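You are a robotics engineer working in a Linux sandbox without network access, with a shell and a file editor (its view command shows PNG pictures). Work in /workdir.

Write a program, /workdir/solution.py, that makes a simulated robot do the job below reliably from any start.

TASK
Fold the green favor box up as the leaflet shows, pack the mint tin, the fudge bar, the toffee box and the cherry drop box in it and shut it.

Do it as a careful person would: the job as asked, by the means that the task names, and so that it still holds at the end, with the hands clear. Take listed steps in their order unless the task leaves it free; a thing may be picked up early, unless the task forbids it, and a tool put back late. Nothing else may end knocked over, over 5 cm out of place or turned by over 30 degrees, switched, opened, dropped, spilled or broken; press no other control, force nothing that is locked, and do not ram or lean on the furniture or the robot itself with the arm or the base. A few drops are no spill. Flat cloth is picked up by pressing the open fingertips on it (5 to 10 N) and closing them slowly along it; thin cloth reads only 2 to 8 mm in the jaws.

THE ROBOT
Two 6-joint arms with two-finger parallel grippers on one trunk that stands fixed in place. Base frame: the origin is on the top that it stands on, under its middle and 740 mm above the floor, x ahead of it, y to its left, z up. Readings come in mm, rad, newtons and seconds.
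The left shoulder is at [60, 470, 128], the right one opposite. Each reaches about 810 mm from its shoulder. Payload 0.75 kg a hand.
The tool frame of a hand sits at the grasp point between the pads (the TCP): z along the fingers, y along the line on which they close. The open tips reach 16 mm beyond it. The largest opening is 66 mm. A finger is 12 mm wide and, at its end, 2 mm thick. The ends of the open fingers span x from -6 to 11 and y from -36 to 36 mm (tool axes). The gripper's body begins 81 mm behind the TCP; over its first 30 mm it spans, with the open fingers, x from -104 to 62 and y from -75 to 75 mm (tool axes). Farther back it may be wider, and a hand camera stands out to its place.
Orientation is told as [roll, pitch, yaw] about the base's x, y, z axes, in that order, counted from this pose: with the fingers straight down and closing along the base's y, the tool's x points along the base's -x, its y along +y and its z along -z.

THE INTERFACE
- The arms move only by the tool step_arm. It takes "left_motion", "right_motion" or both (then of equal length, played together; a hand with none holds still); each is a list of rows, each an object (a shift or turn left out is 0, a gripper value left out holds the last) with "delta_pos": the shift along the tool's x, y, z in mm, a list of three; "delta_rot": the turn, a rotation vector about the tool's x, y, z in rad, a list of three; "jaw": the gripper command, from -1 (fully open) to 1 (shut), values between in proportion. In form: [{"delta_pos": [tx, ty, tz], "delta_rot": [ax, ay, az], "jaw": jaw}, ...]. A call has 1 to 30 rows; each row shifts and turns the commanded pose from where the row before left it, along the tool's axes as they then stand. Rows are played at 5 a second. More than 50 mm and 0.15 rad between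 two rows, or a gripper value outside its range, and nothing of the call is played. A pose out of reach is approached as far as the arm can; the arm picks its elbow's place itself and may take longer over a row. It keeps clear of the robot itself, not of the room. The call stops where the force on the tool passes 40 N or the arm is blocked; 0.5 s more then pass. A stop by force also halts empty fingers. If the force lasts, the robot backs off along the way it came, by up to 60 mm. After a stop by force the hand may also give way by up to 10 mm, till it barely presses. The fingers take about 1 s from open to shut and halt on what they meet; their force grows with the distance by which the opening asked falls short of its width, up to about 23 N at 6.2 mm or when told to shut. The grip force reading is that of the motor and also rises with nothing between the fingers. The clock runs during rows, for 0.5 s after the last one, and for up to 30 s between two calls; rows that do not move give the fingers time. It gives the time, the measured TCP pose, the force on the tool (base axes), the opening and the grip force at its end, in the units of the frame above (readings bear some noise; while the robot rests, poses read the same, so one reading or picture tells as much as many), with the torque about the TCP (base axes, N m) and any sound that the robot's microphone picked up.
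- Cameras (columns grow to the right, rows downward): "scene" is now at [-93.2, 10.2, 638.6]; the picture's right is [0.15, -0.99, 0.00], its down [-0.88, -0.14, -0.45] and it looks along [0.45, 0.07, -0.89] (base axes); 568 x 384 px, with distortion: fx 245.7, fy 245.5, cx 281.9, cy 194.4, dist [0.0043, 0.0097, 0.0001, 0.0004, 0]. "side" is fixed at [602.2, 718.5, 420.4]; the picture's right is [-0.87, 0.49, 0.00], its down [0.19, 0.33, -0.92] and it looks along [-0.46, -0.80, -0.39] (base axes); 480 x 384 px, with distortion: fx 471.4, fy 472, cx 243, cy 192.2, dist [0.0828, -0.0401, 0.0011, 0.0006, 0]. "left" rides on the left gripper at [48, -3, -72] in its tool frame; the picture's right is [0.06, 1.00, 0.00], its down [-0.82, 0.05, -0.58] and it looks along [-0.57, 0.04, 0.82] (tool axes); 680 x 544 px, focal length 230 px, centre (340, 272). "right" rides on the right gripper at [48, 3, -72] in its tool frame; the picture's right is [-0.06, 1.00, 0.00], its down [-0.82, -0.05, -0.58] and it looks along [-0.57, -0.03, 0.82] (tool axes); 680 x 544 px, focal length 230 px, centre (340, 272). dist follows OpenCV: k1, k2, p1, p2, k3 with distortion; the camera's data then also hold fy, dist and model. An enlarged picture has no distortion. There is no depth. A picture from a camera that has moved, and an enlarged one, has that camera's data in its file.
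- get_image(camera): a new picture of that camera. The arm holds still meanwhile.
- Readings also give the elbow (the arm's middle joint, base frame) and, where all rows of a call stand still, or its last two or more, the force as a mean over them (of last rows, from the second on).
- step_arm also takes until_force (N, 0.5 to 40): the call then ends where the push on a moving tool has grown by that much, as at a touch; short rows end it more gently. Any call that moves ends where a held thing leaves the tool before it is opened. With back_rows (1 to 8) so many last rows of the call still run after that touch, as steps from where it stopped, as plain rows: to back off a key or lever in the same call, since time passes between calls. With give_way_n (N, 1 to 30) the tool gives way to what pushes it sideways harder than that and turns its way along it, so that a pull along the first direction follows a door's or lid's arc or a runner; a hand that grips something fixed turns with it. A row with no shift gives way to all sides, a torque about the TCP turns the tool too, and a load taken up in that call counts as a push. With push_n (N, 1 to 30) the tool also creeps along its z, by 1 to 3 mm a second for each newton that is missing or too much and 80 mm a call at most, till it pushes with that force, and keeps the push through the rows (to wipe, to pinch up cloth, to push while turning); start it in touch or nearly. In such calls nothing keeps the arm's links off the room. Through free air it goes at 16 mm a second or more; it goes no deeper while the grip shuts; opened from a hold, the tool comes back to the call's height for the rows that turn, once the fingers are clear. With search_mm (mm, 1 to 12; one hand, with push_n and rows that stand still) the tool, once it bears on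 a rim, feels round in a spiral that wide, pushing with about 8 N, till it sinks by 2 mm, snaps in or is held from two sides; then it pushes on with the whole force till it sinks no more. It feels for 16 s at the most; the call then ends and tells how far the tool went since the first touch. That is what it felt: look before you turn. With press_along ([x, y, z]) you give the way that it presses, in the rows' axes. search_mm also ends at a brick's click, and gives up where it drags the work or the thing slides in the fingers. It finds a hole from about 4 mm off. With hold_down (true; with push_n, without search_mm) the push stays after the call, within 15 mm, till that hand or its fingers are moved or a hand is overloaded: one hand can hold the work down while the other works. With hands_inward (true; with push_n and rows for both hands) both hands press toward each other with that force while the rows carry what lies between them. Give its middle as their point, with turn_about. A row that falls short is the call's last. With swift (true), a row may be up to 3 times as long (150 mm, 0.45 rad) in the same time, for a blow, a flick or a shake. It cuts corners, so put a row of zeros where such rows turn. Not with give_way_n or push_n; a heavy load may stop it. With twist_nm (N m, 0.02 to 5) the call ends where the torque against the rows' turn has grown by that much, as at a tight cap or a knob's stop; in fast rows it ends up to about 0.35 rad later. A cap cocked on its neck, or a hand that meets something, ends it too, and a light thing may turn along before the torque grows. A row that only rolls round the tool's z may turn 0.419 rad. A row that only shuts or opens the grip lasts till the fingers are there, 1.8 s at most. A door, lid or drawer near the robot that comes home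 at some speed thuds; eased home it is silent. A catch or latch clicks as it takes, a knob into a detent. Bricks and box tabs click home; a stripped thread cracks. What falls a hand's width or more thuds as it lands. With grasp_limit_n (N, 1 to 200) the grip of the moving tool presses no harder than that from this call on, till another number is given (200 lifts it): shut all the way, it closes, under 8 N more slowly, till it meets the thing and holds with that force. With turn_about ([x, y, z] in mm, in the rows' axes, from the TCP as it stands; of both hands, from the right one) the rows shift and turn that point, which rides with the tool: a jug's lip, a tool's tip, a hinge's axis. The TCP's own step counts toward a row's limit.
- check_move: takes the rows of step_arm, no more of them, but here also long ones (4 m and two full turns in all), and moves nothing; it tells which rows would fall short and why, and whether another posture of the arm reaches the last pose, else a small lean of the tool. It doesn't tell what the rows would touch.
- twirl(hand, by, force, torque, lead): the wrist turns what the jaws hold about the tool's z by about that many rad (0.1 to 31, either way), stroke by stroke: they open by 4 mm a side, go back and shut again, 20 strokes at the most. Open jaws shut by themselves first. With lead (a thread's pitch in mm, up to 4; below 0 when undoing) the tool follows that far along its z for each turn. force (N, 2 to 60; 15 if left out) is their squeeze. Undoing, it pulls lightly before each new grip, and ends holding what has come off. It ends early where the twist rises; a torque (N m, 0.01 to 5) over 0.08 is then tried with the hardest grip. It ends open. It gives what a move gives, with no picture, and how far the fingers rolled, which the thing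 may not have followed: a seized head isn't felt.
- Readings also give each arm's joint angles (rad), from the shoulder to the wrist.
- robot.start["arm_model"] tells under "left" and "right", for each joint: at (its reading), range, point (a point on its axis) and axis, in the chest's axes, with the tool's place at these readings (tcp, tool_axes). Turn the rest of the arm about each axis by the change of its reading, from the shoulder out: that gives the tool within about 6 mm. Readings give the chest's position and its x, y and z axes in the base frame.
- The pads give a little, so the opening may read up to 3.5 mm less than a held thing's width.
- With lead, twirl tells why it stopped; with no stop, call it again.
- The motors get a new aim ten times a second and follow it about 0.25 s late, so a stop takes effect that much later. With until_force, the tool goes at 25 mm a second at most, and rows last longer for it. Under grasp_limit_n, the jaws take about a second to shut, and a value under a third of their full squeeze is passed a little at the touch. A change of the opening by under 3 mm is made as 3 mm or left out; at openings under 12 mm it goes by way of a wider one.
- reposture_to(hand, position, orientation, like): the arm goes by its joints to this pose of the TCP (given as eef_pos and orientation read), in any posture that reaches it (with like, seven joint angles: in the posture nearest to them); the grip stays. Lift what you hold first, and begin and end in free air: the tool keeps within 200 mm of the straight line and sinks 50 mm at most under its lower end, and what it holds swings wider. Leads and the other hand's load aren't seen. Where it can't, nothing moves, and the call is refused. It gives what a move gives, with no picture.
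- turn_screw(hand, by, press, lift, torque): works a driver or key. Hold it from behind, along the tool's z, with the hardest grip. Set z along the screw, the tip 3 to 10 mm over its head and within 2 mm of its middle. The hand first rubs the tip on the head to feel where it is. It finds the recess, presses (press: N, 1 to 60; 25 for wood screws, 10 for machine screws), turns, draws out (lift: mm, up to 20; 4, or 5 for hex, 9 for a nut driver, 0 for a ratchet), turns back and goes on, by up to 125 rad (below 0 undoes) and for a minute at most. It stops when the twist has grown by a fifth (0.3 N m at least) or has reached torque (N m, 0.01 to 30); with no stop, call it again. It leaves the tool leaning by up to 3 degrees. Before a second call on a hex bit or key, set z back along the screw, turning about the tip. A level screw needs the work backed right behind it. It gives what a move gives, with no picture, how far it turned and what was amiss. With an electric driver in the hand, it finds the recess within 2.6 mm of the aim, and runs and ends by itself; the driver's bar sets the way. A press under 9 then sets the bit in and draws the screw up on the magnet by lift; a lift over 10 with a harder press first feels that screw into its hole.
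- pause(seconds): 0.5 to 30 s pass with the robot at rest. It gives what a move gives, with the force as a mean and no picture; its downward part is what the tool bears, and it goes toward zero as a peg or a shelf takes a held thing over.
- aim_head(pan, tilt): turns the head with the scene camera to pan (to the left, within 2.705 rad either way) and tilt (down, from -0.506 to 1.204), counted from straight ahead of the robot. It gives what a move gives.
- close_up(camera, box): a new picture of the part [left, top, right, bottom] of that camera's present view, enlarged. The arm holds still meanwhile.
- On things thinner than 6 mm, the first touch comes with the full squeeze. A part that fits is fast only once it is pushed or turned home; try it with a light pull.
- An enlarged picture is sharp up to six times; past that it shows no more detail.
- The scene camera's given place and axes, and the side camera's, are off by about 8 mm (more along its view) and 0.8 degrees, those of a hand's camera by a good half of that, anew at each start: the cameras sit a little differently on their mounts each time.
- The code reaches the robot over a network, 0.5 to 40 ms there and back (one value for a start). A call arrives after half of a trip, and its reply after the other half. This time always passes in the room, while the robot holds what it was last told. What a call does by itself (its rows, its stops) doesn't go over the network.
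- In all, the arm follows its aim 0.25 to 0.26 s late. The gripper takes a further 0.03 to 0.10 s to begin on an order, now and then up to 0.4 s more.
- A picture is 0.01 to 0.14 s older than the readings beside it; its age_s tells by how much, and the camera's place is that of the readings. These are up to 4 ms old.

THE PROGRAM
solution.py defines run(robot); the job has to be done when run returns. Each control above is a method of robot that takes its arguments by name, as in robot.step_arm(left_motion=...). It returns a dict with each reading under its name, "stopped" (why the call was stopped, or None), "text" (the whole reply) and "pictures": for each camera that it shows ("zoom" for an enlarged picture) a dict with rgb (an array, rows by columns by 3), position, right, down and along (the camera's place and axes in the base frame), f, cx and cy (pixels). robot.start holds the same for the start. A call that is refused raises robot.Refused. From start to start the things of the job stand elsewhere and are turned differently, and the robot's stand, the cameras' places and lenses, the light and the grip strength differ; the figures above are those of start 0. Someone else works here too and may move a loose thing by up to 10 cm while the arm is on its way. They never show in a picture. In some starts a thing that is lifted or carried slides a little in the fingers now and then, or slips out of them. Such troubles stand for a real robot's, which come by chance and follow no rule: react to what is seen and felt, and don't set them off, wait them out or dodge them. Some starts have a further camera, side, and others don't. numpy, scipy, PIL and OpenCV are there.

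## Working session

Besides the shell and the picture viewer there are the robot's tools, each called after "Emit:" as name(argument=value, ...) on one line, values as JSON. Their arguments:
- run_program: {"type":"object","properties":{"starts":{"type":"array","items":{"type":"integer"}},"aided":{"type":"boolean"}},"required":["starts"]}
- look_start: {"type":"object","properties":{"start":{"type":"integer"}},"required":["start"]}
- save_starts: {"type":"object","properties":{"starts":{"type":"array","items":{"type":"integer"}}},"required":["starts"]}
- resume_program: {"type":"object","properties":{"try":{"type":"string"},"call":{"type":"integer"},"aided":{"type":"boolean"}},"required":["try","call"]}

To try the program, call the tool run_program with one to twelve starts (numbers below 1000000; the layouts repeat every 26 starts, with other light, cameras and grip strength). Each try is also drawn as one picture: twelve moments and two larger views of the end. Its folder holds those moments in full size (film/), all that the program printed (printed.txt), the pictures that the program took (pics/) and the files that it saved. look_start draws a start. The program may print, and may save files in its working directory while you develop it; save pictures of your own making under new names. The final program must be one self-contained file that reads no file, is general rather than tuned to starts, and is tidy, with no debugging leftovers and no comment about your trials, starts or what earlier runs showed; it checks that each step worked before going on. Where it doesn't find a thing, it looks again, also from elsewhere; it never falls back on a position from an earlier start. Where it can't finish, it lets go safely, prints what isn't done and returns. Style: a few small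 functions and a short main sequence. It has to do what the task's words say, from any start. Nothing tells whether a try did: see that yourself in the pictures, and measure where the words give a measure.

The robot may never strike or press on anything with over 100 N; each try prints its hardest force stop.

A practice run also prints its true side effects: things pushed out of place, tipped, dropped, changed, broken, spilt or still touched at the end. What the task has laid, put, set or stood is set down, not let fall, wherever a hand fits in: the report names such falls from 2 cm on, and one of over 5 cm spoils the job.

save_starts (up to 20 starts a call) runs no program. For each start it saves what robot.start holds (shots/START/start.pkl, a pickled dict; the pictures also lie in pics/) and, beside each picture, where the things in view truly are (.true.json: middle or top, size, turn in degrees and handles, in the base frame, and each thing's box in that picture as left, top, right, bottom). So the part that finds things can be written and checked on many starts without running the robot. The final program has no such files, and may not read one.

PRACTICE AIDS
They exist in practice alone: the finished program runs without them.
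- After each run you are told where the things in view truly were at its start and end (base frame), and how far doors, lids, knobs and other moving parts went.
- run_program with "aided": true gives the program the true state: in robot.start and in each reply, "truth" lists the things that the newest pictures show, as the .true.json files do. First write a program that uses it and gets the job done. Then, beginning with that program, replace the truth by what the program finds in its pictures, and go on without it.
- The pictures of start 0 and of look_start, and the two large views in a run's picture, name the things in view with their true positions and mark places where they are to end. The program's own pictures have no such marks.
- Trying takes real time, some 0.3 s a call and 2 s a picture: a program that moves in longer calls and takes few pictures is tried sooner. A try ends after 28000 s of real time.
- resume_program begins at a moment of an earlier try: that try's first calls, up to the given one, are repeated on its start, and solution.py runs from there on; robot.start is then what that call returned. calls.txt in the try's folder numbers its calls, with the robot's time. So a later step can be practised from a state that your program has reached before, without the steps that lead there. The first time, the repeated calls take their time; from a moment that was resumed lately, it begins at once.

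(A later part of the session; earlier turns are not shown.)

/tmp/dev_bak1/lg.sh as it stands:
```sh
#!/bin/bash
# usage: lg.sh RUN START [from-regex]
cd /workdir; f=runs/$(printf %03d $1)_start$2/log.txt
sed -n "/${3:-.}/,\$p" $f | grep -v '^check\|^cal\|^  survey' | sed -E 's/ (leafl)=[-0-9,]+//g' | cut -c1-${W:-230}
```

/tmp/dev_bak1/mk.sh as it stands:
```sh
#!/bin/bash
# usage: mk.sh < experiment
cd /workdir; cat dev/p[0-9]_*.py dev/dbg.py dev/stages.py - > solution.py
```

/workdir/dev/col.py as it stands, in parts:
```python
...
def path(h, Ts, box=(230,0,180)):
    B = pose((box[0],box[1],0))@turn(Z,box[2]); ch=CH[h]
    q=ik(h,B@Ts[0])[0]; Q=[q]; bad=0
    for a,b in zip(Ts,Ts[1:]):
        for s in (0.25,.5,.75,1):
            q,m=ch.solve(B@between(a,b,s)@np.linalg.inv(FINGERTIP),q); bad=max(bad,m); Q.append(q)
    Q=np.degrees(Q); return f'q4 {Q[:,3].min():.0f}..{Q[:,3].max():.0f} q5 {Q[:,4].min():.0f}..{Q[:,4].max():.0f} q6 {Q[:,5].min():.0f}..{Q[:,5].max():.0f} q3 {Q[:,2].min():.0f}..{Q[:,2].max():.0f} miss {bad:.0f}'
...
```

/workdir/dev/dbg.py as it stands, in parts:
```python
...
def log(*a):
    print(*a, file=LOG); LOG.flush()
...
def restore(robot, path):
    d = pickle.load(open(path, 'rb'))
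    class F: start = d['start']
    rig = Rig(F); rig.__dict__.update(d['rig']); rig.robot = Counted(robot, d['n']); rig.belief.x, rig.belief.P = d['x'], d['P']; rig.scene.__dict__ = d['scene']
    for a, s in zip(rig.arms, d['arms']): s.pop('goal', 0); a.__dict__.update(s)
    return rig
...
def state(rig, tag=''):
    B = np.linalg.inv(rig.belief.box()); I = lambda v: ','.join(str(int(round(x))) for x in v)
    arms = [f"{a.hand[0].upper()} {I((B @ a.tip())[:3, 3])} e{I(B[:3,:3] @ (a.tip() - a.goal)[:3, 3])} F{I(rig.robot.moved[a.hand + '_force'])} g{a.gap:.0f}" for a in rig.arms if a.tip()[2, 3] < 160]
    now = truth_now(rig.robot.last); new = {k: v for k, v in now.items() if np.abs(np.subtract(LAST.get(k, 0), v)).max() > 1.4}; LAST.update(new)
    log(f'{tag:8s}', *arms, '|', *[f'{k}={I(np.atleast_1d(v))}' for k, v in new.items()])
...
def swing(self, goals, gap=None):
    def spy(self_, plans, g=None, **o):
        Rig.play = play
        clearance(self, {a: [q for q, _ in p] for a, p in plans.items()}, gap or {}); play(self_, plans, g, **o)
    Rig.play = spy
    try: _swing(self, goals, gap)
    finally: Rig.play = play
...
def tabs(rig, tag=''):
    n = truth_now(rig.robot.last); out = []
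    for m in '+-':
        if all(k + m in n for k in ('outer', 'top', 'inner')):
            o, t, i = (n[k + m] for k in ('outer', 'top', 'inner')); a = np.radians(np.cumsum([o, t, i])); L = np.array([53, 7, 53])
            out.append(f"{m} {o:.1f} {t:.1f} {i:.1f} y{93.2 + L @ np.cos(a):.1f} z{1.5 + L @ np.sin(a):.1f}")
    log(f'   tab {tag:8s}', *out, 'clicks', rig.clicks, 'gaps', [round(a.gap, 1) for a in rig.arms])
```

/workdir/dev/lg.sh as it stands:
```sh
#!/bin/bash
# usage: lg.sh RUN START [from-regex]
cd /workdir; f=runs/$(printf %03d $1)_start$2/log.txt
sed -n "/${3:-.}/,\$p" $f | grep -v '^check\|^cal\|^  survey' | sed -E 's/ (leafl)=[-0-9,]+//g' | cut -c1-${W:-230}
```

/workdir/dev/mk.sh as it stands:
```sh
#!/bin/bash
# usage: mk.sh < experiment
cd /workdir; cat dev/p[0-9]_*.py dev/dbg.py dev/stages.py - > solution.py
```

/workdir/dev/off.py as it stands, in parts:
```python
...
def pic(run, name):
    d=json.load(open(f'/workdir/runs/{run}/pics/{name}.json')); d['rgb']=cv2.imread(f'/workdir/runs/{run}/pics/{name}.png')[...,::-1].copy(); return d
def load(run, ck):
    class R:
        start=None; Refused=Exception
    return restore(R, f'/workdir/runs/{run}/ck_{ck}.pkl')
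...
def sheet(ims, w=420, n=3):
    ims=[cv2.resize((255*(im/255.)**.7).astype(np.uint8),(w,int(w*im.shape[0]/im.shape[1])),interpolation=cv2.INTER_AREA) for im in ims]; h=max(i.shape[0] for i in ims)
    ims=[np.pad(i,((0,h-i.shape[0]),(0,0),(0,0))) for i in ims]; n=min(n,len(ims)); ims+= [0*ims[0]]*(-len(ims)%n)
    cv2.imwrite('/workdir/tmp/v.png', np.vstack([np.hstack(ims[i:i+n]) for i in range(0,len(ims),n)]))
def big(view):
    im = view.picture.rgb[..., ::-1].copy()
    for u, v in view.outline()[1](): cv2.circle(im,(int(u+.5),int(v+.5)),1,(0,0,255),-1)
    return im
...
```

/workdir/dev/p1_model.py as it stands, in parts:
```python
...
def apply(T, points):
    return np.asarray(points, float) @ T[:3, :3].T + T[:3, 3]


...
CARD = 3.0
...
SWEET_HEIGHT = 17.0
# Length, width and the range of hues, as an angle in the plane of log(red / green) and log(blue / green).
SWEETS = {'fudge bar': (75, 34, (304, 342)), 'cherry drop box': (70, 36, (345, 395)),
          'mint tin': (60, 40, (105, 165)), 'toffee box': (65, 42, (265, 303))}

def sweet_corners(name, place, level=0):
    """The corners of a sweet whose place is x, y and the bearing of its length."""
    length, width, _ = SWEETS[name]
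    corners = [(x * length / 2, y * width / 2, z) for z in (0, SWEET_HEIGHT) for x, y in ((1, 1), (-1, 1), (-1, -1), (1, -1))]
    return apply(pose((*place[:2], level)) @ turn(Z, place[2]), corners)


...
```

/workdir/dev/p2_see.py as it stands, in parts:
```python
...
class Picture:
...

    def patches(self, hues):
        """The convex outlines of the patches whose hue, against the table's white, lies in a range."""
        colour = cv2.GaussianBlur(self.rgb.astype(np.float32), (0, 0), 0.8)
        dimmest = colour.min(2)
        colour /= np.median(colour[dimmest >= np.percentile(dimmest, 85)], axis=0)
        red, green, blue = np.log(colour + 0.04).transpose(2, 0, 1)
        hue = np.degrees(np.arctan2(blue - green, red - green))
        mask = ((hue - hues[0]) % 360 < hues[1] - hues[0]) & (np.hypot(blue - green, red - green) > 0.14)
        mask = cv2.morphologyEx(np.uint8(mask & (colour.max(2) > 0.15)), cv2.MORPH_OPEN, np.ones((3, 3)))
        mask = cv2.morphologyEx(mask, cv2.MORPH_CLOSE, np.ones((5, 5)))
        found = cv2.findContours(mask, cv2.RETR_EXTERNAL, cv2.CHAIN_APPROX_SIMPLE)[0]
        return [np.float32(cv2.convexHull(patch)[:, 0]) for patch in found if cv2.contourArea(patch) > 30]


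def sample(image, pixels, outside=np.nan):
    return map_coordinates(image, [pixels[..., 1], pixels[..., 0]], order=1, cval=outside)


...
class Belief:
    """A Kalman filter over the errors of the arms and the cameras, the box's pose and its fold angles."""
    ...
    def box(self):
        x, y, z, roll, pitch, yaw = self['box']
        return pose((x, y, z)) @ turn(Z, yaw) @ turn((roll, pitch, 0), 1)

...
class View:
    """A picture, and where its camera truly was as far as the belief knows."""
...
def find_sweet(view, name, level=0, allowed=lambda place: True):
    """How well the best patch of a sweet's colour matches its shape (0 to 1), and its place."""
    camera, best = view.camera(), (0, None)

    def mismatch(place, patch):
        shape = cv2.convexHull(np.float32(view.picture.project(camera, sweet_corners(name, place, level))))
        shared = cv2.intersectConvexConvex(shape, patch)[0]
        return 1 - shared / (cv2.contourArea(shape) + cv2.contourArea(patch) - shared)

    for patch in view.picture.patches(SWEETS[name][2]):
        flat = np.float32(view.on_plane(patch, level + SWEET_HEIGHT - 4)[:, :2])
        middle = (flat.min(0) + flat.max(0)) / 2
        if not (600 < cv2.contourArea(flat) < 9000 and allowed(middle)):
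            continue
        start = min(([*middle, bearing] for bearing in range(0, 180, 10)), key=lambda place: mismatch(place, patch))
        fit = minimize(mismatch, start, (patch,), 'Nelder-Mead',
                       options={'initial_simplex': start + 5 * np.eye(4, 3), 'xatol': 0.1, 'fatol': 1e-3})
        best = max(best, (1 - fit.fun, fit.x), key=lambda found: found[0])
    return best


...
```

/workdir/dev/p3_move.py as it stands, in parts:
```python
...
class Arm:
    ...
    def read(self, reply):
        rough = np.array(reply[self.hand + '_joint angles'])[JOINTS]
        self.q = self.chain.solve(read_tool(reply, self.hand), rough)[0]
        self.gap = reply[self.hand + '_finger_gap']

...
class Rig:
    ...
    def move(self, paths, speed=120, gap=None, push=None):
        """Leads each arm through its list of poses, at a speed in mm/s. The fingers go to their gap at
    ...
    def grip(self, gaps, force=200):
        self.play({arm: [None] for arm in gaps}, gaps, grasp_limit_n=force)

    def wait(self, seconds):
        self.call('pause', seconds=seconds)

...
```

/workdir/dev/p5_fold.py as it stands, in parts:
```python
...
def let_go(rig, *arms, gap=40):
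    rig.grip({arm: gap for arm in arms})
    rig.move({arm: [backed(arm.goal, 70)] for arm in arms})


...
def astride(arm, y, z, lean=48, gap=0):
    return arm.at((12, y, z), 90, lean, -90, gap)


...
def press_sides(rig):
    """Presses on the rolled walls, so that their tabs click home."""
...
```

Emit:
resume_program(try="054_start7", call=293, aided=true)

```text
start 7: the program ran to its end; ended at 470 s after 13 calls; force stops 0; side effects: none; picture: runs/056_start7/film.png
truly, at the start (base frame, mm): green favor box middle [220.0, -121.0, 2.0], turned 85.0 degrees; mint tin middle [80.0, -299.0, 9.0], turned 0.0 degrees; green favor box inside top [216.0, -121.0, 3.0], turned 85.0 degrees; fudge bar middle [235.0, -371.0, 9.0], turned -94.0 degrees; toffee box middle [225.0, 150.0, 9.0], turned 79.0 degrees; cherry drop box middle [113.0, 320.0, 9.0], turned 68.0 degrees; green favor box left inner wall middle [205.0, -300.0, 2.0], turned to 0.0 degrees (shut 90.0, open 0.0); green favor box left front ear middle [289.0, -241.0, 2.0], turned to -0.0 degrees (shut 90.0, open 0.0); green favor box left wall top middle [207.0, -271.0, 2.0], turned to 0.0 degrees (shut 90.0, open 0.0); green favor box left outer wall middle [210.0, -241.0, 2.0], turned to -0.0 degrees (shut 90.0, open 0.0)
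truly, at the end (base frame, mm): green favor box middle [248.0, 1.0, 2.0], turned -88.0 degrees; mint tin middle [80.0, -299.0, 9.0], turned 0.0 degrees; green favor box inside top [252.0, 1.0, 3.0], turned -88.0 degrees; fudge bar middle [258.0, -415.0, 9.0], turned -90.0 degrees; toffee box middle [296.0, 346.0, 9.0], turned 90.0 degrees; cherry drop box middle [113.0, 320.0, 9.0], turned 68.0 degrees; green favor box left wall top middle [245.0, 91.0, 55.0], turned to 88.9 degrees (shut 90.0, open 0.0); green favor box right wall top middle [250.0, -89.0, 56.0], turned to 70.0 degrees (shut 90.0, open 0.0); green favor box right inner wall middle [250.0, -85.0, 31.0], turned to 107.8 degrees (shut 90.0, open 0.0); green favor box left inner wall middle [245.0, 87.0, 29.0], turned to 90.4 degrees (shut 90.0, open 0.0); green favor box left outer wall middle [245.0, 94.0, 28.0], turned to 89.4 degrees (shut 90.0, open 0.0); green favor box right outer wall middle [250.0, -92.0, 28.0], turned to 89.7 degrees (shut 90.0, open 0.0); green favor box left front ear middle [214.0, 90.0, 27.0], turned to 89.4 degrees (shut 90.0, open 0.0); green favor box right front ear middle [219.0, -90.0, 27.0], turned to 89.5 degrees (shut 90.0, open 0.0); green favor box left back ear middle [277.0, 92.0, 28.0], turned to 89.4 degrees (shut 90.0, open 0.0); green favor box right back ear middle [282.0, -88.0, 28.0], turned to 89.5 degrees (shut 90.0, open 0.0)
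truly, parts that move: green favor box left inner wall turns from 90 (shut) to 0 (open) degrees: 0 at the start, 0 to 109.7 on the way, 90.4 at the end; green favor box left front ear turns from 90 (shut) to 0 (open) degrees: -0 at the start, -0 to 90.4 on the way, 89.4 at the end; green favor box left wall top turns from 90 (shut) to 0 (open) degrees: 0 at the start, 0 to 98.9 on the way, 88.9 at the end; green favor box left outer wall turns from 90 (shut) to 0 (open) degrees: -0 at the start, -0 to 90.5 on the way, 89.4 at the end; green favor box right inner wall turns from 90 (shut) to 0 (open) degrees: -0 at the start, -0 to 109.4 on the way, 107.8 at the end; green favor box left lid wing turns from 90 (shut) to 0 (open) degrees: 0 at the start, 0 to 0 on the way, 0 at the end; green favor box right lid wing turns from 90 (shut) to 0 (open) degrees: -0.6 at the start, -0.6 to -0.5 on the way, -0.5 at the end; green favor box right wall top turns from 90 (shut) to 0 (open) degrees: 0.3 at the start, 0.3 to 98.8 on the way, 70 at the end
```

```bash
cd /workdir; cat runs/056_start7/log.txt | cut -c1-200
```

```text
   tab start    + 89.8 69.7 108.6 y85.1 z4.0 - 89.4 87.4 91.8 y85.5 z1.9 clicks 2 gaps [44.2, 44.5]
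         | box=248,1,2,-178,0 mint =80,-299,9,0 fudge=258,-415,9,-90 toffe=296,346,9,90 cherr=113,320,9,68 top+=70 top-=87 back ear-=89 outer+=90 back ear+=90 outer-=89 inner+=109 inner-=92
pressed  L 6,-89,57 e0,0,1 F3,-4,18 g44 R 7,91,57 e1,2,1 F1,-1,19 g44 | top-=90 front ear-=90 front ear+=90
   tab 8        + 90.0 69.8 108.5 y85.1 z3.9 - 90.5 90.0 90.5 y86.7 z1.4 clicks 2 gaps [44.2, 44.5]
side -3  L 6,-89,57 e0,0,1 F3,-5,19 g44 R 7,91,57 e1,2,1 F0,9,13 g44 |
   tab          + 89.6 70.2 108.1 y85.1 z4.0 - 90.5 90.0 90.5 y86.7 z1.4 clicks 2 gaps [44.2, 44.2]
side 3   L 6,-89,57 e0,0,1 F3,-4,19 g44 R 7,90,57 e1,1,1 F1,-5,18 g44 |
   tab          + 90.5 69.3 108.9 y85.0 z3.9 - 90.5 90.0 90.5 y86.7 z1.4 clicks 2 gaps [44.2, 44.2]
side -3  L 6,-89,57 e0,0,1 F3,-4,19 g44 R 7,91,57 e1,2,1 F2,12,15 g44 |
   tab          + 89.6 70.3 107.9 y85.0 z3.9 - 90.5 90.0 90.5 y86.7 z1.4 clicks 2 gaps [44.2, 44.2]
along -4 L 6,-89,57 e0,0,1 F3,-4,19 g44 R 8,91,57 e2,2,1 F8,-1,16 g43 |
   tab          + 89.7 70.4 107.7 y84.9 z3.9 - 90.4 90.0 90.5 y86.7 z1.5 clicks 2 gaps [44.2, 42.9]
along 4  L 6,-89,57 e0,0,1 F3,-4,18 g44 R 7,92,57 e1,3,1 F-10,0,15 g44 |
   tab          + 89.7 70.3 107.7 y84.8 z3.9 - 90.3 90.1 90.5 y86.8 z1.5 clicks 2 gaps [43.8, 43.8]
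hard     L 6,-89,57 e0,0,1 F3,-4,19 g44 R 7,91,57 e1,2,1 F-1,2,24 g44 |
   tab          + 89.7 70.5 107.4 y84.7 z3.9 - 90.2 90.1 90.4 y86.7 z1.5 clicks 2 gaps [43.8, 43.5]
   tab off      + 89.7 70.0 107.8 y84.6 z4.0 - 89.4 88.9 90.4 y85.6 z1.7 clicks 2 gaps [44.2, 44.5]
```

```bash
cd /workdir; dev/mk.sh <<'E'
def experiment(robot):
    rig = restore(robot, '/workdir/runs/054_start7/ck_sides.pkl'); L, R = rig.arms
    for a in rig.arms: a.__dict__.setdefault('sag', np.zeros(3))
    rig.wait(0.5); tabs(rig, 'start'); state(rig)
    rig.swing({arm: astride(arm, 90, 90, 1) for arm in rig.arms}, gap={arm: 34 for arm in rig.arms})
    rig.move({arm: [astride(arm, 90, 8, 1)] for arm in rig.arms}, speed=60); state(rig, 'down')
    rig.grip({arm: 0 for arm in rig.arms}); state(rig, 'shut'); tabs(rig)
    for lean in (0, -1, -2, -3, -4, -5, -6, -8):
        rig.move({arm: [astride(arm, 90, 8, lean)] for arm in rig.arms}); state(rig, f'lean {lean}'); tabs(rig)
    rig.wait(2); tabs(rig)
    rig.move({arm: [astride(arm, 90, 8, 0)] for arm in rig.arms}); tabs(rig, 'back')
    let_go(rig, L, R, gap=30); tabs(rig, 'off')
    press_sides(rig); tabs(rig, 'pressed')
E
```

```text
(no output)
```

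Emit:
resume_program(try="054_start7", call=293, aided=true)

```text
start 7: the program ran to its end; ended at 480 s after 23 calls; force stops 0; side effects: none; picture: runs/057_start7/film.png
truly, at the start (base frame, mm): green favor box middle [220.0, -121.0, 2.0], turned 85.0 degrees; mint tin middle [80.0, -299.0, 9.0], turned 0.0 degrees; green favor box inside top [216.0, -121.0, 3.0], turned 85.0 degrees; fudge bar middle [235.0, -371.0, 9.0], turned -94.0 degrees; toffee box middle [225.0, 150.0, 9.0], turned 79.0 degrees; cherry drop box middle [113.0, 320.0, 9.0], turned 68.0 degrees; green favor box left inner wall middle [205.0, -300.0, 2.0], turned to 0.0 degrees (shut 90.0, open 0.0); green favor box left front ear middle [289.0, -241.0, 2.0], turned to -0.0 degrees (shut 90.0, open 0.0); green favor box left wall top middle [207.0, -271.0, 2.0], turned to 0.0 degrees (shut 90.0, open 0.0); green favor box left outer wall middle [210.0, -241.0, 2.0], turned to -0.0 degrees (shut 90.0, open 0.0)
truly, at the end (base frame, mm): green favor box middle [249.0, -1.0, 2.0], turned -88.0 degrees; mint tin middle [80.0, -299.0, 9.0], turned 0.0 degrees; green favor box inside top [253.0, -1.0, 3.0], turned -88.0 degrees; fudge bar middle [258.0, -415.0, 9.0], turned -90.0 degrees; toffee box middle [296.0, 346.0, 9.0], turned 90.0 degrees; cherry drop box middle [113.0, 320.0, 9.0], turned 68.0 degrees; green favor box left wall top middle [246.0, 89.0, 55.0], turned to 87.5 degrees (shut 90.0, open 0.0); green favor box right wall top middle [252.0, -91.0, 55.0], turned to 86.4 degrees (shut 90.0, open 0.0); green favor box left inner wall middle [246.0, 86.0, 29.0], turned to 91.7 degrees (shut 90.0, open 0.0); green favor box left outer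 wall middle [246.0, 93.0, 28.0], turned to 89.5 degrees (shut 90.0, open 0.0); green favor box right inner wall middle [252.0, -87.0, 29.0], turned to 92.8 degrees (shut 90.0, open 0.0); green favor box right outer wall middle [252.0, -94.0, 28.0], turned to 89.5 degrees (shut 90.0, open 0.0); green favor box right lid wing middle [343.0, -99.0, 94.0], turned to -0.5 degrees (shut 90.0, open 0.0); green favor box left lid wing middle [336.0, 103.0, 94.0], turned to 0.0 degrees (shut 90.0, open 0.0); green favor box lid middle [339.0, 2.0, 94.0], turned to -41.3 degrees (shut 90.0, open 0.0); green favor box front wall middle [195.0, -3.0, 28.0], turned to 89.4 degrees (shut 90.0, open 0.0)
truly, parts that move: green favor box left inner wall turns from 90 (shut) to 0 (open) degrees: 0 at the start, 0 to 92.9 on the way, 91.7 at the end; green favor box left front ear turns from 90 (shut) to 0 (open) degrees: -0 at the start, -0 to 90 on the way, 89.5 at the end; green favor box left wall top turns from 90 (shut) to 0 (open) degrees: 0 at the start, 0 to 89.2 on the way, 87.5 at the end; green favor box left outer wall turns from 90 (shut) to 0 (open) degrees: -0 at the start, -0 to 90.5 on the way, 89.5 at the end; green favor box left lid wing turns from 90 (shut) to 0 (open) degrees: 0 at the start, 0 to 0 on the way, 0 at the end; green favor box right lid wing turns from 90 (shut) to 0 (open) degrees: -0.5 at the start, -0.5 to -0.5 on the way, -0.5 at the end; green favor box right wall top turns from 90 (shut) to 0 (open) degrees: 69.7 at the start, 69.7 to 86.6 on the way, 86.4 at the end; green favor box right outer wall turns from 90 (shut) to 0 (open) degrees: 89.8 at the start, 89.5 to 90.5 on the way, 89.5 at the end
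```

```bash
cd /workdir; cat runs/057_start7/log.txt | cut -c1-200
```

```text
   tab start    + 89.8 69.7 108.6 y85.1 z4.0 - 89.4 87.4 91.8 y85.5 z1.9 clicks 2 gaps [44.2, 44.5]
         | box=248,1,2,-178,0 mint =80,-299,9,0 fudge=258,-415,9,-90 toffe=296,346,9,90 cherr=113,320,9,68 top+=70 top-=87 outer+=90 outer-=89 inner+=109 inner-=92 front ear-=89
down     L 12,-91,7 e0,-1,-1 F1,-2,3 g34 R 14,90,7 e2,0,-1 F2,1,3 g35 | front=88 back=88
shut     L 13,-89,7 e1,1,-1 F1,-4,6 g8 R 15,90,6 e3,0,-2 F2,3,6 g8 | top+=72
   tab          + 89.9 72.0 108.2 y86.7 z3.7 - 89.5 87.6 92.9 y86.7 z1.9 clicks 2 gaps [8.3, 8.3]
lean 0   L 12,-90,7 e0,0,-1 F-3,8,0 g8 R 13,90,8 e1,0,0 F-3,-6,0 g8 |
   tab          + 90.0 72.9 107.3 y86.7 z3.6 - 90.4 87.7 92.9 y86.8 z1.7 clicks 2 gaps [8.3, 8.3]
lean -1  L 11,-90,8 e-1,0,0 F-3,8,0 g8 R 12,89,8 e0,-1,0 F-2,-7,-1 g8 | box=250,1,3,-178,0 inner+=106 top+=74
   tab          + 90.1 74.0 106.3 y86.7 z3.4 - 90.4 88.0 92.6 y86.8 z1.7 clicks 2 gaps [8.3, 8.3]
lean -2  L 11,-90,8 e-1,0,0 F-2,9,0 g8 R 12,89,7 e0,-1,-1 F-3,-8,0 g8 |
   tab          + 90.4 74.8 105.4 y86.6 z3.3 - 90.4 88.2 92.4 y86.8 z1.7 clicks 2 gaps [8.3, 8.3]
lean -3  L 10,-90,8 e-2,0,0 F-2,9,0 g8 R 12,90,8 e0,0,0 F-3,-8,-1 g8 | inner+=104 top+=76
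   tab          + 90.4 76.0 104.4 y86.8 z3.1 - 90.4 88.4 92.2 y86.8 z1.7 clicks 2 gaps [8.3, 8.3]
lean -4  L 10,-90,8 e-1,0,0 F-3,9,0 g9 R 11,89,8 e-1,-1,0 F-2,-9,-1 g8 |
   tab          + 90.4 77.1 103.3 y86.7 z3.0 - 90.4 88.6 92.0 y86.8 z1.6 clicks 2 gaps [8.6, 8.3]
lean -5  L 11,-90,8 e-1,0,0 F-3,10,1 g9 R 11,90,8 e-1,0,0 F-1,-8,0 g9 | inner+=102 top+=78
   tab          + 90.4 78.4 102.0 y86.7 z2.9 - 90.5 88.8 91.8 y86.8 z1.6 clicks 2 gaps [8.6, 8.6]
lean -6  L 11,-90,7 e-1,0,-1 F-1,10,0 g9 R 11,90,8 e-1,0,0 F-3,-9,0 g9 | top-=89
   tab          + 90.4 79.4 101.0 y86.7 z2.7 - 90.4 89.0 91.6 y86.8 z1.6 clicks 2 gaps [9.0, 8.6]
  SOUND ['heard: click, click']
lean -8  L 10,-90,9 e-2,0,1 F-2,13,0 g10 R 10,90,9 e-2,0,1 F-2,-11,-1 g9 | box=252,0,5,-178,0 inner+=101
   tab          + 90.5 79.8 100.6 y86.7 z2.7 - 90.5 89.2 91.4 y86.8 z1.5 clicks 4 gaps [9.6, 9.3]
   tab          + 90.5 80.0 100.5 y86.8 z2.7 - 90.5 89.2 91.4 y86.8 z1.5 clicks 4 gaps [9.6, 9.6]
   tab back     + 89.6 79.8 100.6 y86.7 z2.8 - 89.5 89.0 91.6 y86.8 z1.7 clicks 4 gaps [8.3, 8.3]
   tab off      + 89.6 79.8 99.3 y85.5 z2.8 - 89.5 87.4 91.8 y85.5 z1.9 clicks 4 gaps [30.1, 30.1]
  CLOSE {('l', 'hand'): (12, 'rail', '2/16'), ('r', 'hand'): (12, 'rail', '2/16')}
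look [97.3] 0.3 [ 244.2   -5.9 -178.1] {}
above    L 6,-92,97 e0,0,1 F-1,1,-4 g44 R 5,85,99 e-2,-1,3 F1,3,-2 g44 | box=249,-1,2,-178,0 top-=87
pressed  L 7,-88,57 e1,1,1 F2,-5,19 g44 R 6,90,55 e0,1,-1 F1,2,16 g44 | top+=87 inner+=94
lifted   L 8,-89,107 e2,0,1 F-1,1,-5 g44 R 4,89,107 e-2,0,1 F0,0,-3 g44 | lid=-41
   tab pressed  + 89.5 86.4 92.8 y85.5 z2.0 - 89.5 87.5 91.7 y85.5 z1.9 clicks 4 gaps [44.2, 44.2]
```

```bash
cd /workdir; for d in runs/054_start*; do echo == $d; grep -E '^cal|^scene' $d/log.txt | awk '{printf "%s/%s ", $4, $5} END {print ""}' | cut -c1-220; grep -E '^scene' $d/log.txt | cut -c1-100; done; grep -hE 'hover|in hand|draw ' runs/054_start[1345]/log.txt | awk '{printf "%s %s %s; ", $1, $2, ($1=="in" ? $4 : $3)}'; echo; cat dev/off.py; ls runs/054_start3/pics | tail -5
```

```text
== runs/054_start1
0.86/0.72 0.92/0.73 0.85/0.68 0.93/0.73 0.9/0.74 0.94/0.74 1/0.67 1/0.68 1/0.72 1/0.74 1/0.69 1/0.74 -14.2/-0. e1,0,0/F-3,5,-1 
scene 0.73 [227.8 -14.2  -0.    0.    0.  -11.2] edge 406
== runs/054_start2
0.88/0.73 0.85/0.7 0.82/0.64 0.9/0.72 0.83/0.67 0.82/0.58 1/0.61 1/0.64 1/0.67 1/0.73 1/0.61 1/0.67 3.1/0. e1,1,0/F-3,4,-2 
scene 0.79 [180.    3.1   0.    0.    0.  -23.3] edge 352
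== runs/054_start3
0.86/0.76 0.83/0.68 0.89/0.76 0.85/0.68 0.89/0.72 0.92/0.73 1/0.74 1/0.66 1/0.8 1/0.71 1/0.75 1/0.73 -32.1/0. e0,0,2/F-3,4,-1 
scene 0.77 [239.  -32.1   0.   -0.    0.   10. ] edge 398
== runs/054_start4
0.92/0.77 0.9/0.69 0.88/0.7 0.9/0.76 0.94/0.79 0.88/0.66 1/0.69 1/0.66 1/0.75 1/0.75 1/0.74 1/0.66 -4.6/0. e1,3,-2/F-4,5,-2 
scene 0.78 [171.6  -4.6   0.   -0.    0.  -16.5] edge 344
== runs/054_start5
0.86/0.7 0.78/0.65 0.86/0.77 0.76/0.73 0.88/0.65 0.78/0.56 1/0.63 1/0.63 1/0.69 1/0.7 1/0.65 1/0.63 98.3/0. e0,-1,-1/F-4,5,-2 
scene 0.76 [275.1  98.3   0.   -0.    0.   25.4] edge 400
== runs/054_start7
0.88/0.74 0.78/0.8 0.88/0.71 0.85/0.78 0.94/0.75 0.81/0.72 1/0.59 1/0.83 1/0.66 1/0.78 1/0.64 1/0.8 216.2/-124.4 e0,3,-6/F-4,6,-2 
scene 0.76 [ 216.2 -124.4   -0.    -0.     0.    -5. ] edge 344
hover cherr 0.97; in hand 0.78; hover mint 0.94; in hand 0.93; hover fudge 0.9; in hand 0.86; hover cherr 0.97; in hand 0.7; hover mint 0.95; in hand 0.91; hover toffe 0.97; hover toffe 0.97; in hand 0.52; hover cherr 0.97; in hand 0.85; hover mint 0.94; in hand 0.91; hover toffe 0.76; in hand 0.51; hover fudge 0.99; in hand 0.82; hover cherr 0.96; in hand 0.66; hover mint 0.94; in hand 0.81; hover toffe 0.85; in hand 0.54; hover mint 0.91; in hand 0.95; hover toffe 0.97; in hand 0.53; hover fudge 0; hover fudge 0.98; in hand 0.76; draw cherr 0.96; hover cherr 0.78; in hand 0.83; hover mint 0.94; in hand 0.96; hover toffe 0.95; in hand 0; hover mint 0.92; in hand 0.92; hover fudge 0.96; in hand 0.85; draw cherr 0.82; hover cherr 0.98; in hand 0.66; hover mint 0.93; in hand 0.81; hover toffe 0.96; in hand 0.54; 
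# offline: restore a checkpoint and load pictures of a run
import pickle, sys, json, numpy as np, glob, os
src=''.join(open(f).read() for f in sorted(glob.glob('/workdir/dev/p[0-9]_*.py'))+['/workdir/dev/dbg.py'])
os.chdir('/workdir/tmp')
__name__='__main__'
exec(src)
def pic(run, name):
    d=json.load(open(f'/workdir/runs/{run}/pics/{name}.json')); d['rgb']=cv2.imread(f'/workdir/runs/{run}/pics/{name}.png')[...,::-1].copy(); return d
def load(run, ck):
    class R:
        start=None; Refused=Exception
    return restore(R, f'/workdir/runs/{run}/ck_{ck}.pkl')
def show(rig): print(rig.belief['box'], {k: round(v) for k, v in rig.belief.angles().items() if abs(v) > 1})
def sheet(ims, w=420, n=3):
    ims=[cv2.resize((255*(im/255.)**.7).astype(np.uint8),(w,int(w*im.shape[0]/im.shape[1])),interpolation=cv2.INTER_AREA) for im in ims]; h=max(i.shape[0] for i in ims)
    ims=[np.pad(i,((0,h-i.shape[0]),(0,0),(0,0))) for i in ims]; n=min(n,len(ims)); ims+= [0*ims[0]]*(-len(ims)%n)
    cv2.imwrite('/workdir/tmp/v.png', np.vstack([np.hstack(ims[i:i+n]) for i in range(0,len(ims),n)]))
def big(view):
    im = view.picture.rgb[..., ::-1].copy()
    for u, v in view.outline()[1](): cv2.circle(im,(int(u+.5),int(v+.5)),1,(0,0,255),-1)
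    return im
exec(sys.stdin.read())
549_zoom.png
550_side.json
550_side.png
551_scene.json
551_scene.png
```

```bash
cd /workdir; W=190 dev/lg.sh 54 3 '## packed'
```

```text
## packed |
CKPT packed call 430 t 600.1
pinch [1.9]
took     R -96,99,101 e0,-1,1 F4,2,1 g2 | wing+=0 lid=-41
pinch [1.9]
took     L -142,-46,150 e-1,2,0 F-5,4,2 g2 R -96,99,103 e0,-1,3 F1,-1,-4 g2 | box=241,-4,3,-181,1
tuck     L -103,-46,143 e1,2,3 F1,-3,6 g2 R -95,99,104 e1,-1,4 F1,3,-4 g2 | mint =229,-41,13,-92 tuck flap=110
let go   R -96,99,105 e1,-1,5 F1,1,-3 g2 | fudge=277,-45,14,89 toffe=232,37,12,-91 cherr=277,39,12,-91 tuck flap=55
pinch [1.9]
took     L -97,-100,99 e-1,0,-1 F4,-4,0 g2 R -96,98,106 e0,-2,6 F1,1,-3 g2 | mint =229,-41,15,-93 wing-=2 wing+=-2
wing-    L -84,-75,113 e0,1,1 F-5,10,-1 g2 R -97,99,107 e-1,-1,7 F2,0,-2 g2 | box=244,-4,4,-181,2 mint =232,-41,14,-93 fudge=279,-45,16,89 toffe=234,37,14,-91 cherr=279,39,15,-91 wing-=112 l
wing+    L -82,-91,111 e3,0,0 F2,-4,-2 g2 R -83,73,112 e1,-2,1 F-4,-8,-2 g2 | box=240,-1,3,-180,1 mint =228,-38,12,-92 fudge=275,-42,12,90 toffe=230,40,13,-90 cherr=275,42,13,-90 wing-=59 wi
forward  L -22,-91,107 e1,0,-1 F0,1,7 g2 R -21,89,110 e2,-2,2 F0,3,7 g2 | mint =226,-39,12,-92 cherr=273,41,12,-91 wing+=59
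## flaps L -22,-91,107 e1,0,-1 F0,1,7 g2 R -21,89,110 e2,-2,2 F0,3,7 g2 |
CKPT flaps call 456 t 661.5
let go   L -21,-91,107 e1,0,-1 F1,1,7 g2 R 34,119,136 e-2,1,-1 F0,6,-2 g24 | wing+=56 lid=17
over     L -21,-91,107 e1,0,-1 F-1,2,7 g2 R -26,80,126 e0,-1,0 F7,4,-2 g61 |
in 50    L -21,-91,107 e1,0,-1 F0,2,8 g2 R -23,73,122 e-1,-1,-2 F6,3,-2 g48 | wing+=64
let go   L 34,-119,135 e-1,-1,-2 F0,-7,-3 g24 R -23,73,122 e0,-1,-2 F4,2,-2 g48 | wing+=66 wing-=56 lid=15
over     L -26,-81,126 e0,-1,0 F-1,1,2 g61 R -22,73,124 e1,-1,0 F3,2,-1 g48 |
in 50    L -23,-76,120 e0,-1,-4 F8,-4,-2 g48 R -22,73,124 e1,-1,0 F2,1,-2 g48 | wing-=69
V        L -23,-76,120 e0,-1,-4 F8,-4,-2 g48 R -22,73,124 e1,-1,0 F2,1,-2 g48 |
in 45    L -22,-72,119 e0,-2,-4 F6,-2,-4 g43 R -23,71,122 e-1,1,-2 F7,4,-3 g43 | fudge=273,-43,12,89 toffe=228,39,12,-91 wing-=85 wing+=78
in 40    L -22,-68,119 e0,-2,-5 F7,-2,-3 g38 R -22,67,121 e-1,1,-3 F7,2,-1 g38 | wing-=102 wing+=96
wings    L 13,-69,85 e0,-3,-4 F4,-2,0 g38 R 14,69,85 e1,2,-4 F6,1,-2 g38 | box=237,-1,2,-180,0 mint =224,-39,12,-92 fudge=271,-42,12,90 toffe=226,40,12,-90 cherr=271,42,12,-90 wing-=98 wing+
CKPT wings call 475 t 700.0
## wings L 13,-69,85 e0,-3,-4 F4,-2,0 g38 R 14,69,85 e1,2,-4 F6,1,-2 g38 |
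CKPT wings call 477 t 700.0
in 46    L 11,-72,91 e-1,-1,-1 F-3,4,0 g45 R 14,68,86 e1,2,-3 F4,2,0 g38 | wing-=88
let go   L -11,-116,139 e1,1,0 F0,-1,-5 g45 R 14,68,86 e1,2,-3 F5,2,0 g38 | lid=51
over     L 28,0,115 e0,0,-1 F0,-1,-4 g61 R 14,69,87 e1,3,-3 F3,2,0 g38 |
in 53    L 28,-3,109 e1,-3,-2 F4,-7,2 g51 R 14,69,87 e1,3,-3 F3,2,-2 g38 | tuck flap=58
in 46    L 29,-3,109 e2,-3,-2 F3,-8,1 g51 R 10,72,91 e-1,0,-1 F-4,-5,0 g45 | wing+=88
let go   L 29,-3,109 e2,-3,-2 F4,-6,1 g51 R -12,116,141 e0,-1,1 F-1,0,-4 g45 | back=91
  CLOSE {('r', 'hand'): (4, 'cam', '3/9')}
stop     L 29,-3,109 e2,-3,-1 F2,-5,0 g51 R -61,3,42 e1,-2,0 F7,10,-1 g50 |
CKPT stop call 491 t 720.8
in 72    L 26,-2,105 e1,-2,-1 F2,-7,3 g48 R -61,3,42 e1,-2,0 F7,10,-1 g50 | box=239,-2,2,-181,0 mint =226,-39,12,-92 fudge=273,-42,12,89 toffe=228,40,12,-91 cherr=273,42,12,-91 tuck flap=75 
in 88    L 26,-2,102 e3,-2,-1 F1,-7,3 g43 R -61,4,42 e1,-1,0 F7,8,0 g50 | box=241,-2,2,-181,0 mint =228,-39,12,-93 fudge=275,-43,12,89 toffe=230,40,12,-91 cherr=275,41,12,-91 tuck flap=85 li
in 100   L 25,-2,101 e4,-2,0 F-1,-7,4 g38 R -62,4,42 e0,-1,0 F8,8,-1 g50 | box=243,-3,2,-183,0 fudge=275,-45,12,87 toffe=234,39,12,-93 cherr=279,39,12,-93 tuck flap=94
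in 110   L 24,-2,101 e6,-2,1 F-3,-7,4 g35 R -63,4,42 e-1,-1,0 F7,7,-2 g50 | tuck flap=101
in 120   L 22,-2,100 e6,-2,1 F-4,-6,3 g31 R -64,5,42 e-2,0,0 F8,6,-1 g50 | mint =230,-40,12,-95 fudge=277,-46,12,87 toffe=236,39,12,-93 tuck flap=113
tuck     L 22,-2,100 e6,-2,1 F-4,-6,3 g31 R -64,5,42 e-2,0,0 F8,6,-1 g50 |
in       L 29,-2,70 e3,-2,-3 F-3,-1,4 g30 R -65,5,43 e-3,0,1 F7,5,-2 g50 | box=245,-3,2,-183,0 cherr=281,38,12,-93 tuck flap=117 lid=71
CKPT in call 497 t 729.3
shut     L 35,-3,59 e0,-3,-3 F5,-8,2 g30 R -76,5,43 e-2,0,1 F-8,-9,-2 g50 | lid=90 tuck flap=89
waited   L 36,-4,59 e1,-4,-3 F4,-6,1 g30 R -76,5,44 e-2,0,2 F-6,-6,0 g50 |
off      L 36,0,130 e1,0,-1 F1,0,-4 g30 R -77,4,112 e-3,-1,0 F0,-2,-3 g50 |
  CLOSE {('l', 'lid'): (13, 'f+', '0/12'), ('l', 'tuck'): (13, 'f-', '0/12'), ('l', 'hand'): (3, 'rail', '0/12'), ('r', 'hand'): (2, 'rail', '0/12')}
look [84.6] 0.14 [ 241.3   -4.7 -183.3] {'lid': 90, 'tuck': 88, 'wing+': 88, 'wing-': 88}
## done  |
CKPT done call 506 t 763.6
   ALL {'front': 89, 'front ear-': 90, 'front ear+': 89, 'back': 91, 'lid': 90, 'wing+': 88, 'back ear+': 90, 'back ear-': 90, 'outer+': 89, 'inner-': 92, 'top-': 89, 'outer-': 89, 'top+': 8
```

```bash
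cd /workdir; python3 dev/off.py <<'E'
ims=[]
for run in ('054_start1','054_start3','054_start4','054_start5'):
    calls=[l.split() for l in open(f'/workdir/runs/{run}/calls.txt')]
    zs=sorted(glob.glob(f'/workdir/runs/{run}/pics/*_zoom.png'))
    n=pickle.load(open(f'/workdir/runs/{run}/ck_packed.pkl','rb'))['n']
    rig=load(run,'packed')
    name=os.path.basename(zs[-2])[:-4]
    v=View(rig.belief,pic(run,name)); ims.append(v.picture.rgb[...,::-1].copy())
    B=np.linalg.inv(rig.belief.box())
    for s in SWEETS:
        sc,pl=find_sweet(v,s,CARD,lambda p:(np.abs(apply(B,(*p[:2],0))[:2])<(54,93)).all())
        c=apply(B,sweet_corners(s,pl)) if pl is not None else np.zeros((1,3))
        print(run,s,round(sc,2),c.mean(0)[:2],'xmax',round(c[:,0].max()),'ymax',round(np.abs(c[:,1]).max()))
    rig=load(run,'done'); v=View(rig.belief,pic(run,os.path.basename(zs[-1])[:-4])); ims.append(big(v))
sheet(ims,w=380,n=4)
E
```

```text
054_start1 fudge bar 0.71 [-44.6  39.7] xmax -28 ymax 77
054_start1 cherry drop box 0.75 [-43.3 -41.6] xmax -25 ymax 77
054_start1 mint tin 0.82 [ 3.8 40.5] xmax 25 ymax 71
054_start1 toffee box 0.58 [ 14.4 -45.7] xmax 41 ymax 81
054_start3 fudge bar 0.7 [-45.5  40.5] xmax -28 ymax 78
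054_start3 cherry drop box 0.74 [-42.6 -43. ] xmax -24 ymax 78
054_start3 mint tin 0.81 [ 3.9 37.1] xmax 24 ymax 67
054_start3 toffee box 0.58 [ 21.5 -47.3] xmax 47 ymax 82
054_start4 fudge bar 0.74 [-45.1  39.9] xmax -28 ymax 77
054_start4 cherry drop box 0.76 [-42.8 -42.9] xmax -24 ymax 78
054_start4 mint tin 0.81 [ 3.6 39. ] xmax 24 ymax 70
054_start4 toffee box 0.78 [ 10.8 -43.2] xmax 33 ymax 76
054_start5 fudge bar 0.74 [-44.   38.9] xmax -27 ymax 77
054_start5 cherry drop box 0.77 [-41.7 -44. ] xmax -23 ymax 79
054_start5 mint tin 0.83 [ 3.9 35.9] xmax 24 ymax 66
054_start5 toffee box 0.88 [  3.9 -40.5] xmax 26 ymax 74
```

View /workdir/tmp/v.png

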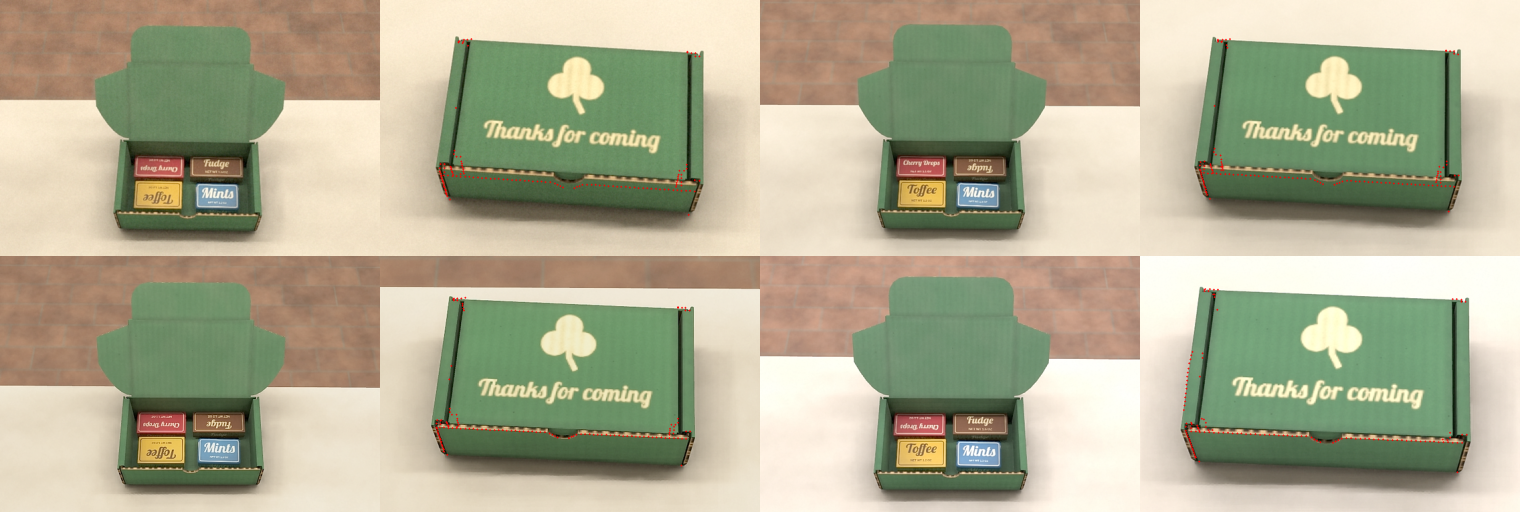

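```bash
cd /workdir; python3 - <<'E'
import re
p='/workdir/dev/p2_see.py'; s=open(p).read()
s=s.replace('''    def patches(self, hues):
        """The convex outlines of the patches whose hue, against the table's white, lies in a range."""''','''    def patches(self, hues, vivid):
        """The convex outlines of the vivid patches whose hue, against the table's white, lies in a range."""''')
s=s.replace("(np.hypot(blue - green, red - green) > 0.14)","(np.hypot(blue - green, red - green) > vivid)")
s=s.replace("view.picture.patches(SWEETS[name][2])","view.picture.patches(*SWEETS[name][2:])")
open(p,'w').write(s)
p='/workdir/dev/p1_model.py'; s=open(p).read()
s=s.replace('''# Length, width and the range of hues, as an angle in the plane of log(red / green) and log(blue / green).
SWEETS = {'fudge bar': (75, 34, (304, 342)), 'cherry drop box': (70, 36, (345, 395)),
          'mint tin': (60, 40, (105, 165)), 'toffee box': (65, 42, (265, 303))}''','''# Length, width, and colour: a range of angles and a least radius in the plane of log(red / green), log(blue / green).
SWEETS = {'fudge bar': (75, 34, (304, 342), 0.14), 'cherry drop box': (70, 36, (345, 395), 0.14),
          'mint tin': (60, 40, (105, 165), 0.14), 'toffee box': (65, 42, (265, 303), 0.14)}''')
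s=s.replace("length, width, _ = SWEETS[name]","length, width = SWEETS[name][:2]")
open(p,'w').write(s)
E
python3 dev/off.py <<'E'
s='toffee box'
for viv in (.14,.3,.45,.6,.75):
    SWEETS[s]=(65,42,(265,303),viv); out=[]
    for run in ('054_start1','054_start3','054_start4','054_start5','052_start0','052_start20'):
        zs=sorted(glob.glob(f'/workdir/runs/{run}/pics/*_zoom.png'))
        rig=load(run,'packed'); v=View(rig.belief,pic(run,os.path.basename(zs[-2])[:-4])); B=np.linalg.inv(rig.belief.box())
        sc,pl=find_sweet(v,s,CARD,lambda p:(np.abs(apply(B,(*p[:2],0))[:2])<(54,93)).all())
        out.append(f"{sc:.2f}"+('' if pl is None else str(np.round(apply(B,(*pl[:2],0))[:2]))))
    print(viv,*out)
    out=[]
    for k in range(26):
        st=pickle.load(open(f'/workdir/shots/{k}/start.pkl','rb')); b=Belief({}); v=View(b,st['pictures']['scene'])
        out.append(int(100*find_sweet(v,s,0,lambda p:-50<p[0]<420)[0]))
    print('   ',*out)
E
```

```text
0.14 0.58[ 14. -46.] 0.58[ 22. -47.] 0.78[ 11. -43.] 0.88[  4. -41.] 0.26[-61.   4.] 0.15[ 35. -67.]
    90 88 95 93 88 94 92 92 94 93 92 93 87 93 93 92 94 93 94 87 89 68 93 91 94 95
0.3 0.94[  9. -42.] 0.94[  7. -40.] 0.87[  5. -42.] 0.88[  4. -41.] 0.00 0.00
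    90 59 82 87 92 92 81 87 92 87 88 88 58 85 64 90 0 94 86 90 89 0 85 83 72 86
0.45 0.91[  6. -41.] 0.88[  4. -41.] 0.87[  3. -42.] 0.88[  4. -41.] 0.00 0.00
    80 0 74 46 82 82 67 78 83 78 81 68 0 72 0 83 0 84 77 81 78 0 75 72 46 80
0.6 0.88[  5. -40.] 0.86[  3. -40.] 0.76[ -0. -41.] 0.87[  3. -40.] 0.00 0.00
    71 0 39 0 68 76 24 68 76 63 70 42 0 0 0 75 0 74 68 71 67 0 59 64 0 70
0.75 0.57[ -5. -38.] 0.66[ -2. -38.] 0.55[ -4. -40.] 0.35[-16. -31.] 0.00 0.00
    0 0 0 0 0 64 0 46 55 0 58 0 0 0 0 66 0 62 56 62 38 0 0 48 0 63
```

```bash
cd /workdir; python3 - <<'E'
p='/workdir/dev/p2_see.py'; s=open(p).read()
a=s.index('    def patches('); b=s.index('def sample(')
s=s[:a]+'''    def patches(self, hues):
        """The convex outlines of the patches, pale or vivid, whose hue against the table's white lies in a range."""
        colour = cv2.GaussianBlur(self.rgb.astype(np.float32), (0, 0), 0.8)
        dimmest = colour.min(2)
        colour /= np.median(colour[dimmest >= np.percentile(dimmest, 85)], axis=0)
        red, green, blue = np.log(colour + 0.04).transpose(2, 0, 1)
        hue = np.degrees(np.arctan2(blue - green, red - green))
        tinted = ((hue - hues[0]) % 360 < hues[1] - hues[0]) & (colour.max(2) > 0.15)
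        for vivid in (0.14, 0.3):
            mask = np.uint8(tinted & (np.hypot(blue - green, red - green) > vivid))
            mask = cv2.morphologyEx(mask, cv2.MORPH_OPEN, np.ones((3, 3)))
            mask = cv2.morphologyEx(mask, cv2.MORPH_CLOSE, np.ones((5, 5)))
            found = cv2.findContours(mask, cv2.RETR_EXTERNAL, cv2.CHAIN_APPROX_SIMPLE)[0]
            yield from (np.float32(cv2.convexHull(patch)[:, 0]) for patch in found if cv2.contourArea(patch) > 30)


'''+s[b:]
s=s.replace("view.picture.patches(*SWEETS[name][2:])","view.picture.patches(SWEETS[name][2])")
open(p,'w').write(s)
p='/workdir/dev/p1_model.py'; s=open(p).read()
s=s.replace('''# Length, width, and colour: a range of angles and a least radius in the plane of log(red / green), log(blue / green).
SWEETS = {'fudge bar': (75, 34, (304, 342), 0.14), 'cherry drop box': (70, 36, (345, 395), 0.14),
          'mint tin': (60, 40, (105, 165), 0.14), 'toffee box': (65, 42, (265, 303), 0.14)}''','''# Length, width and the range of hues, as an angle in the plane of log(red / green) and log(blue / green).
SWEETS = {'fudge bar': (75, 34, (304, 342)), 'cherry drop box': (70, 36, (345, 395)),
          'mint tin': (60, 40, (105, 165)), 'toffee box': (65, 42, (265, 303))}''')
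s=s.replace("length, width = SWEETS[name][:2]","length, width, _ = SWEETS[name]")
open(p,'w').write(s)
E
python3 dev/off.py <<'E'
for run in ('054_start1','054_start3','054_start4','054_start5'):
    zs=sorted(glob.glob(f'/workdir/runs/{run}/pics/*_zoom.png'))
    rig=load(run,'packed'); v=View(rig.belief,pic(run,os.path.basename(zs[-2])[:-4])); B=np.linalg.inv(rig.belief.box()); out=[]
    for s in SWEETS:
        sc,pl=find_sweet(v,s,CARD,lambda p:(np.abs(apply(B,(*p[:2],0))[:2])<(54,93)).all())
        out.append(f"{sc:.2f}"+('' if pl is None else str(np.round(np.r_[apply(B,(*pl[:2],0))[:2], pl[2]]))))
    print(*out)
for s in SWEETS:
    out=[]
    for k in range(26):
        st=pickle.load(open(f'/workdir/shots/{k}/start.pkl','rb')); b=Belief({}); v=View(b,st['pictures']['scene'])
        out.append(int(100*find_sweet(v,s,0,lambda p:-50<p[0]<420)[0]))
    print(s[:5],*out)
# false finds in an empty box
for run in ('054_start1','054_start3','054_start4','054_start5','054_start7'):
    rig=load(run,'sides'); n=pickle.load(open(f'/workdir/runs/{run}/ck_sides.pkl','rb'))['n']
    calls=[l.split() for l in open(f'/workdir/runs/{run}/calls.txt')]
    k=sum(c[-1]=='close_up' for c in calls[:n]); zs=sorted(glob.glob(f'/workdir/runs/{run}/pics/*_zoom.png'))
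    v=View(rig.belief,pic(run,os.path.basename(zs[k-1])[:-4])); B=np.linalg.inv(rig.belief.box())
    print([round(find_sweet(v,s,CARD,lambda p:(np.abs(apply(B,(*p[:2],0))[:2])<(54,93)).all())[0],2) for s in SWEETS])
E
```

```text
0.71[-45.  40.  89.] 0.75[-43. -42.  89.] 0.82[ 4. 40. 88.] 0.94[  9. -42.  89.]
0.70[-46.  40.  89.] 0.74[-43. -43.  88.] 0.81[ 4. 37. 89.] 0.94[  7. -40.  88.]
0.74[-45.  40.  91.] 0.76[-43. -43.  89.] 0.81[ 4. 39. 89.] 0.87[  5. -42.  87.]
0.74[-44.  39.  91.] 0.77[-42. -44.  91.] 0.83[ 4. 36. 90.] 0.88[  4. -41.  89.]
fudge 82 64 78 83 92 88 40 79 90 53 87 83 88 35 79 66 63 57 0 78 76 81 0 74 80 82
cherr 80 92 92 94 90 88 94 93 95 83 64 95 93 92 94 93 89 89 92 93 94 92 52 93 94 93
mint  89 80 84 82 83 85 76 81 91 84 84 80 87 82 83 84 86 78 82 84 84 81 80 86 88 86
toffe 90 88 95 93 92 94 92 92 94 93 92 93 87 93 93 92 94 94 94 90 89 68 93 91 94 95
[0, 0, 0, np.float64(0.35)]
[0, 0, 0, np.float64(0.34)]
[0, 0, 0, 0]
[0, 0, 0, 0]
[0, 0, 0, np.float64(0.33)]
```

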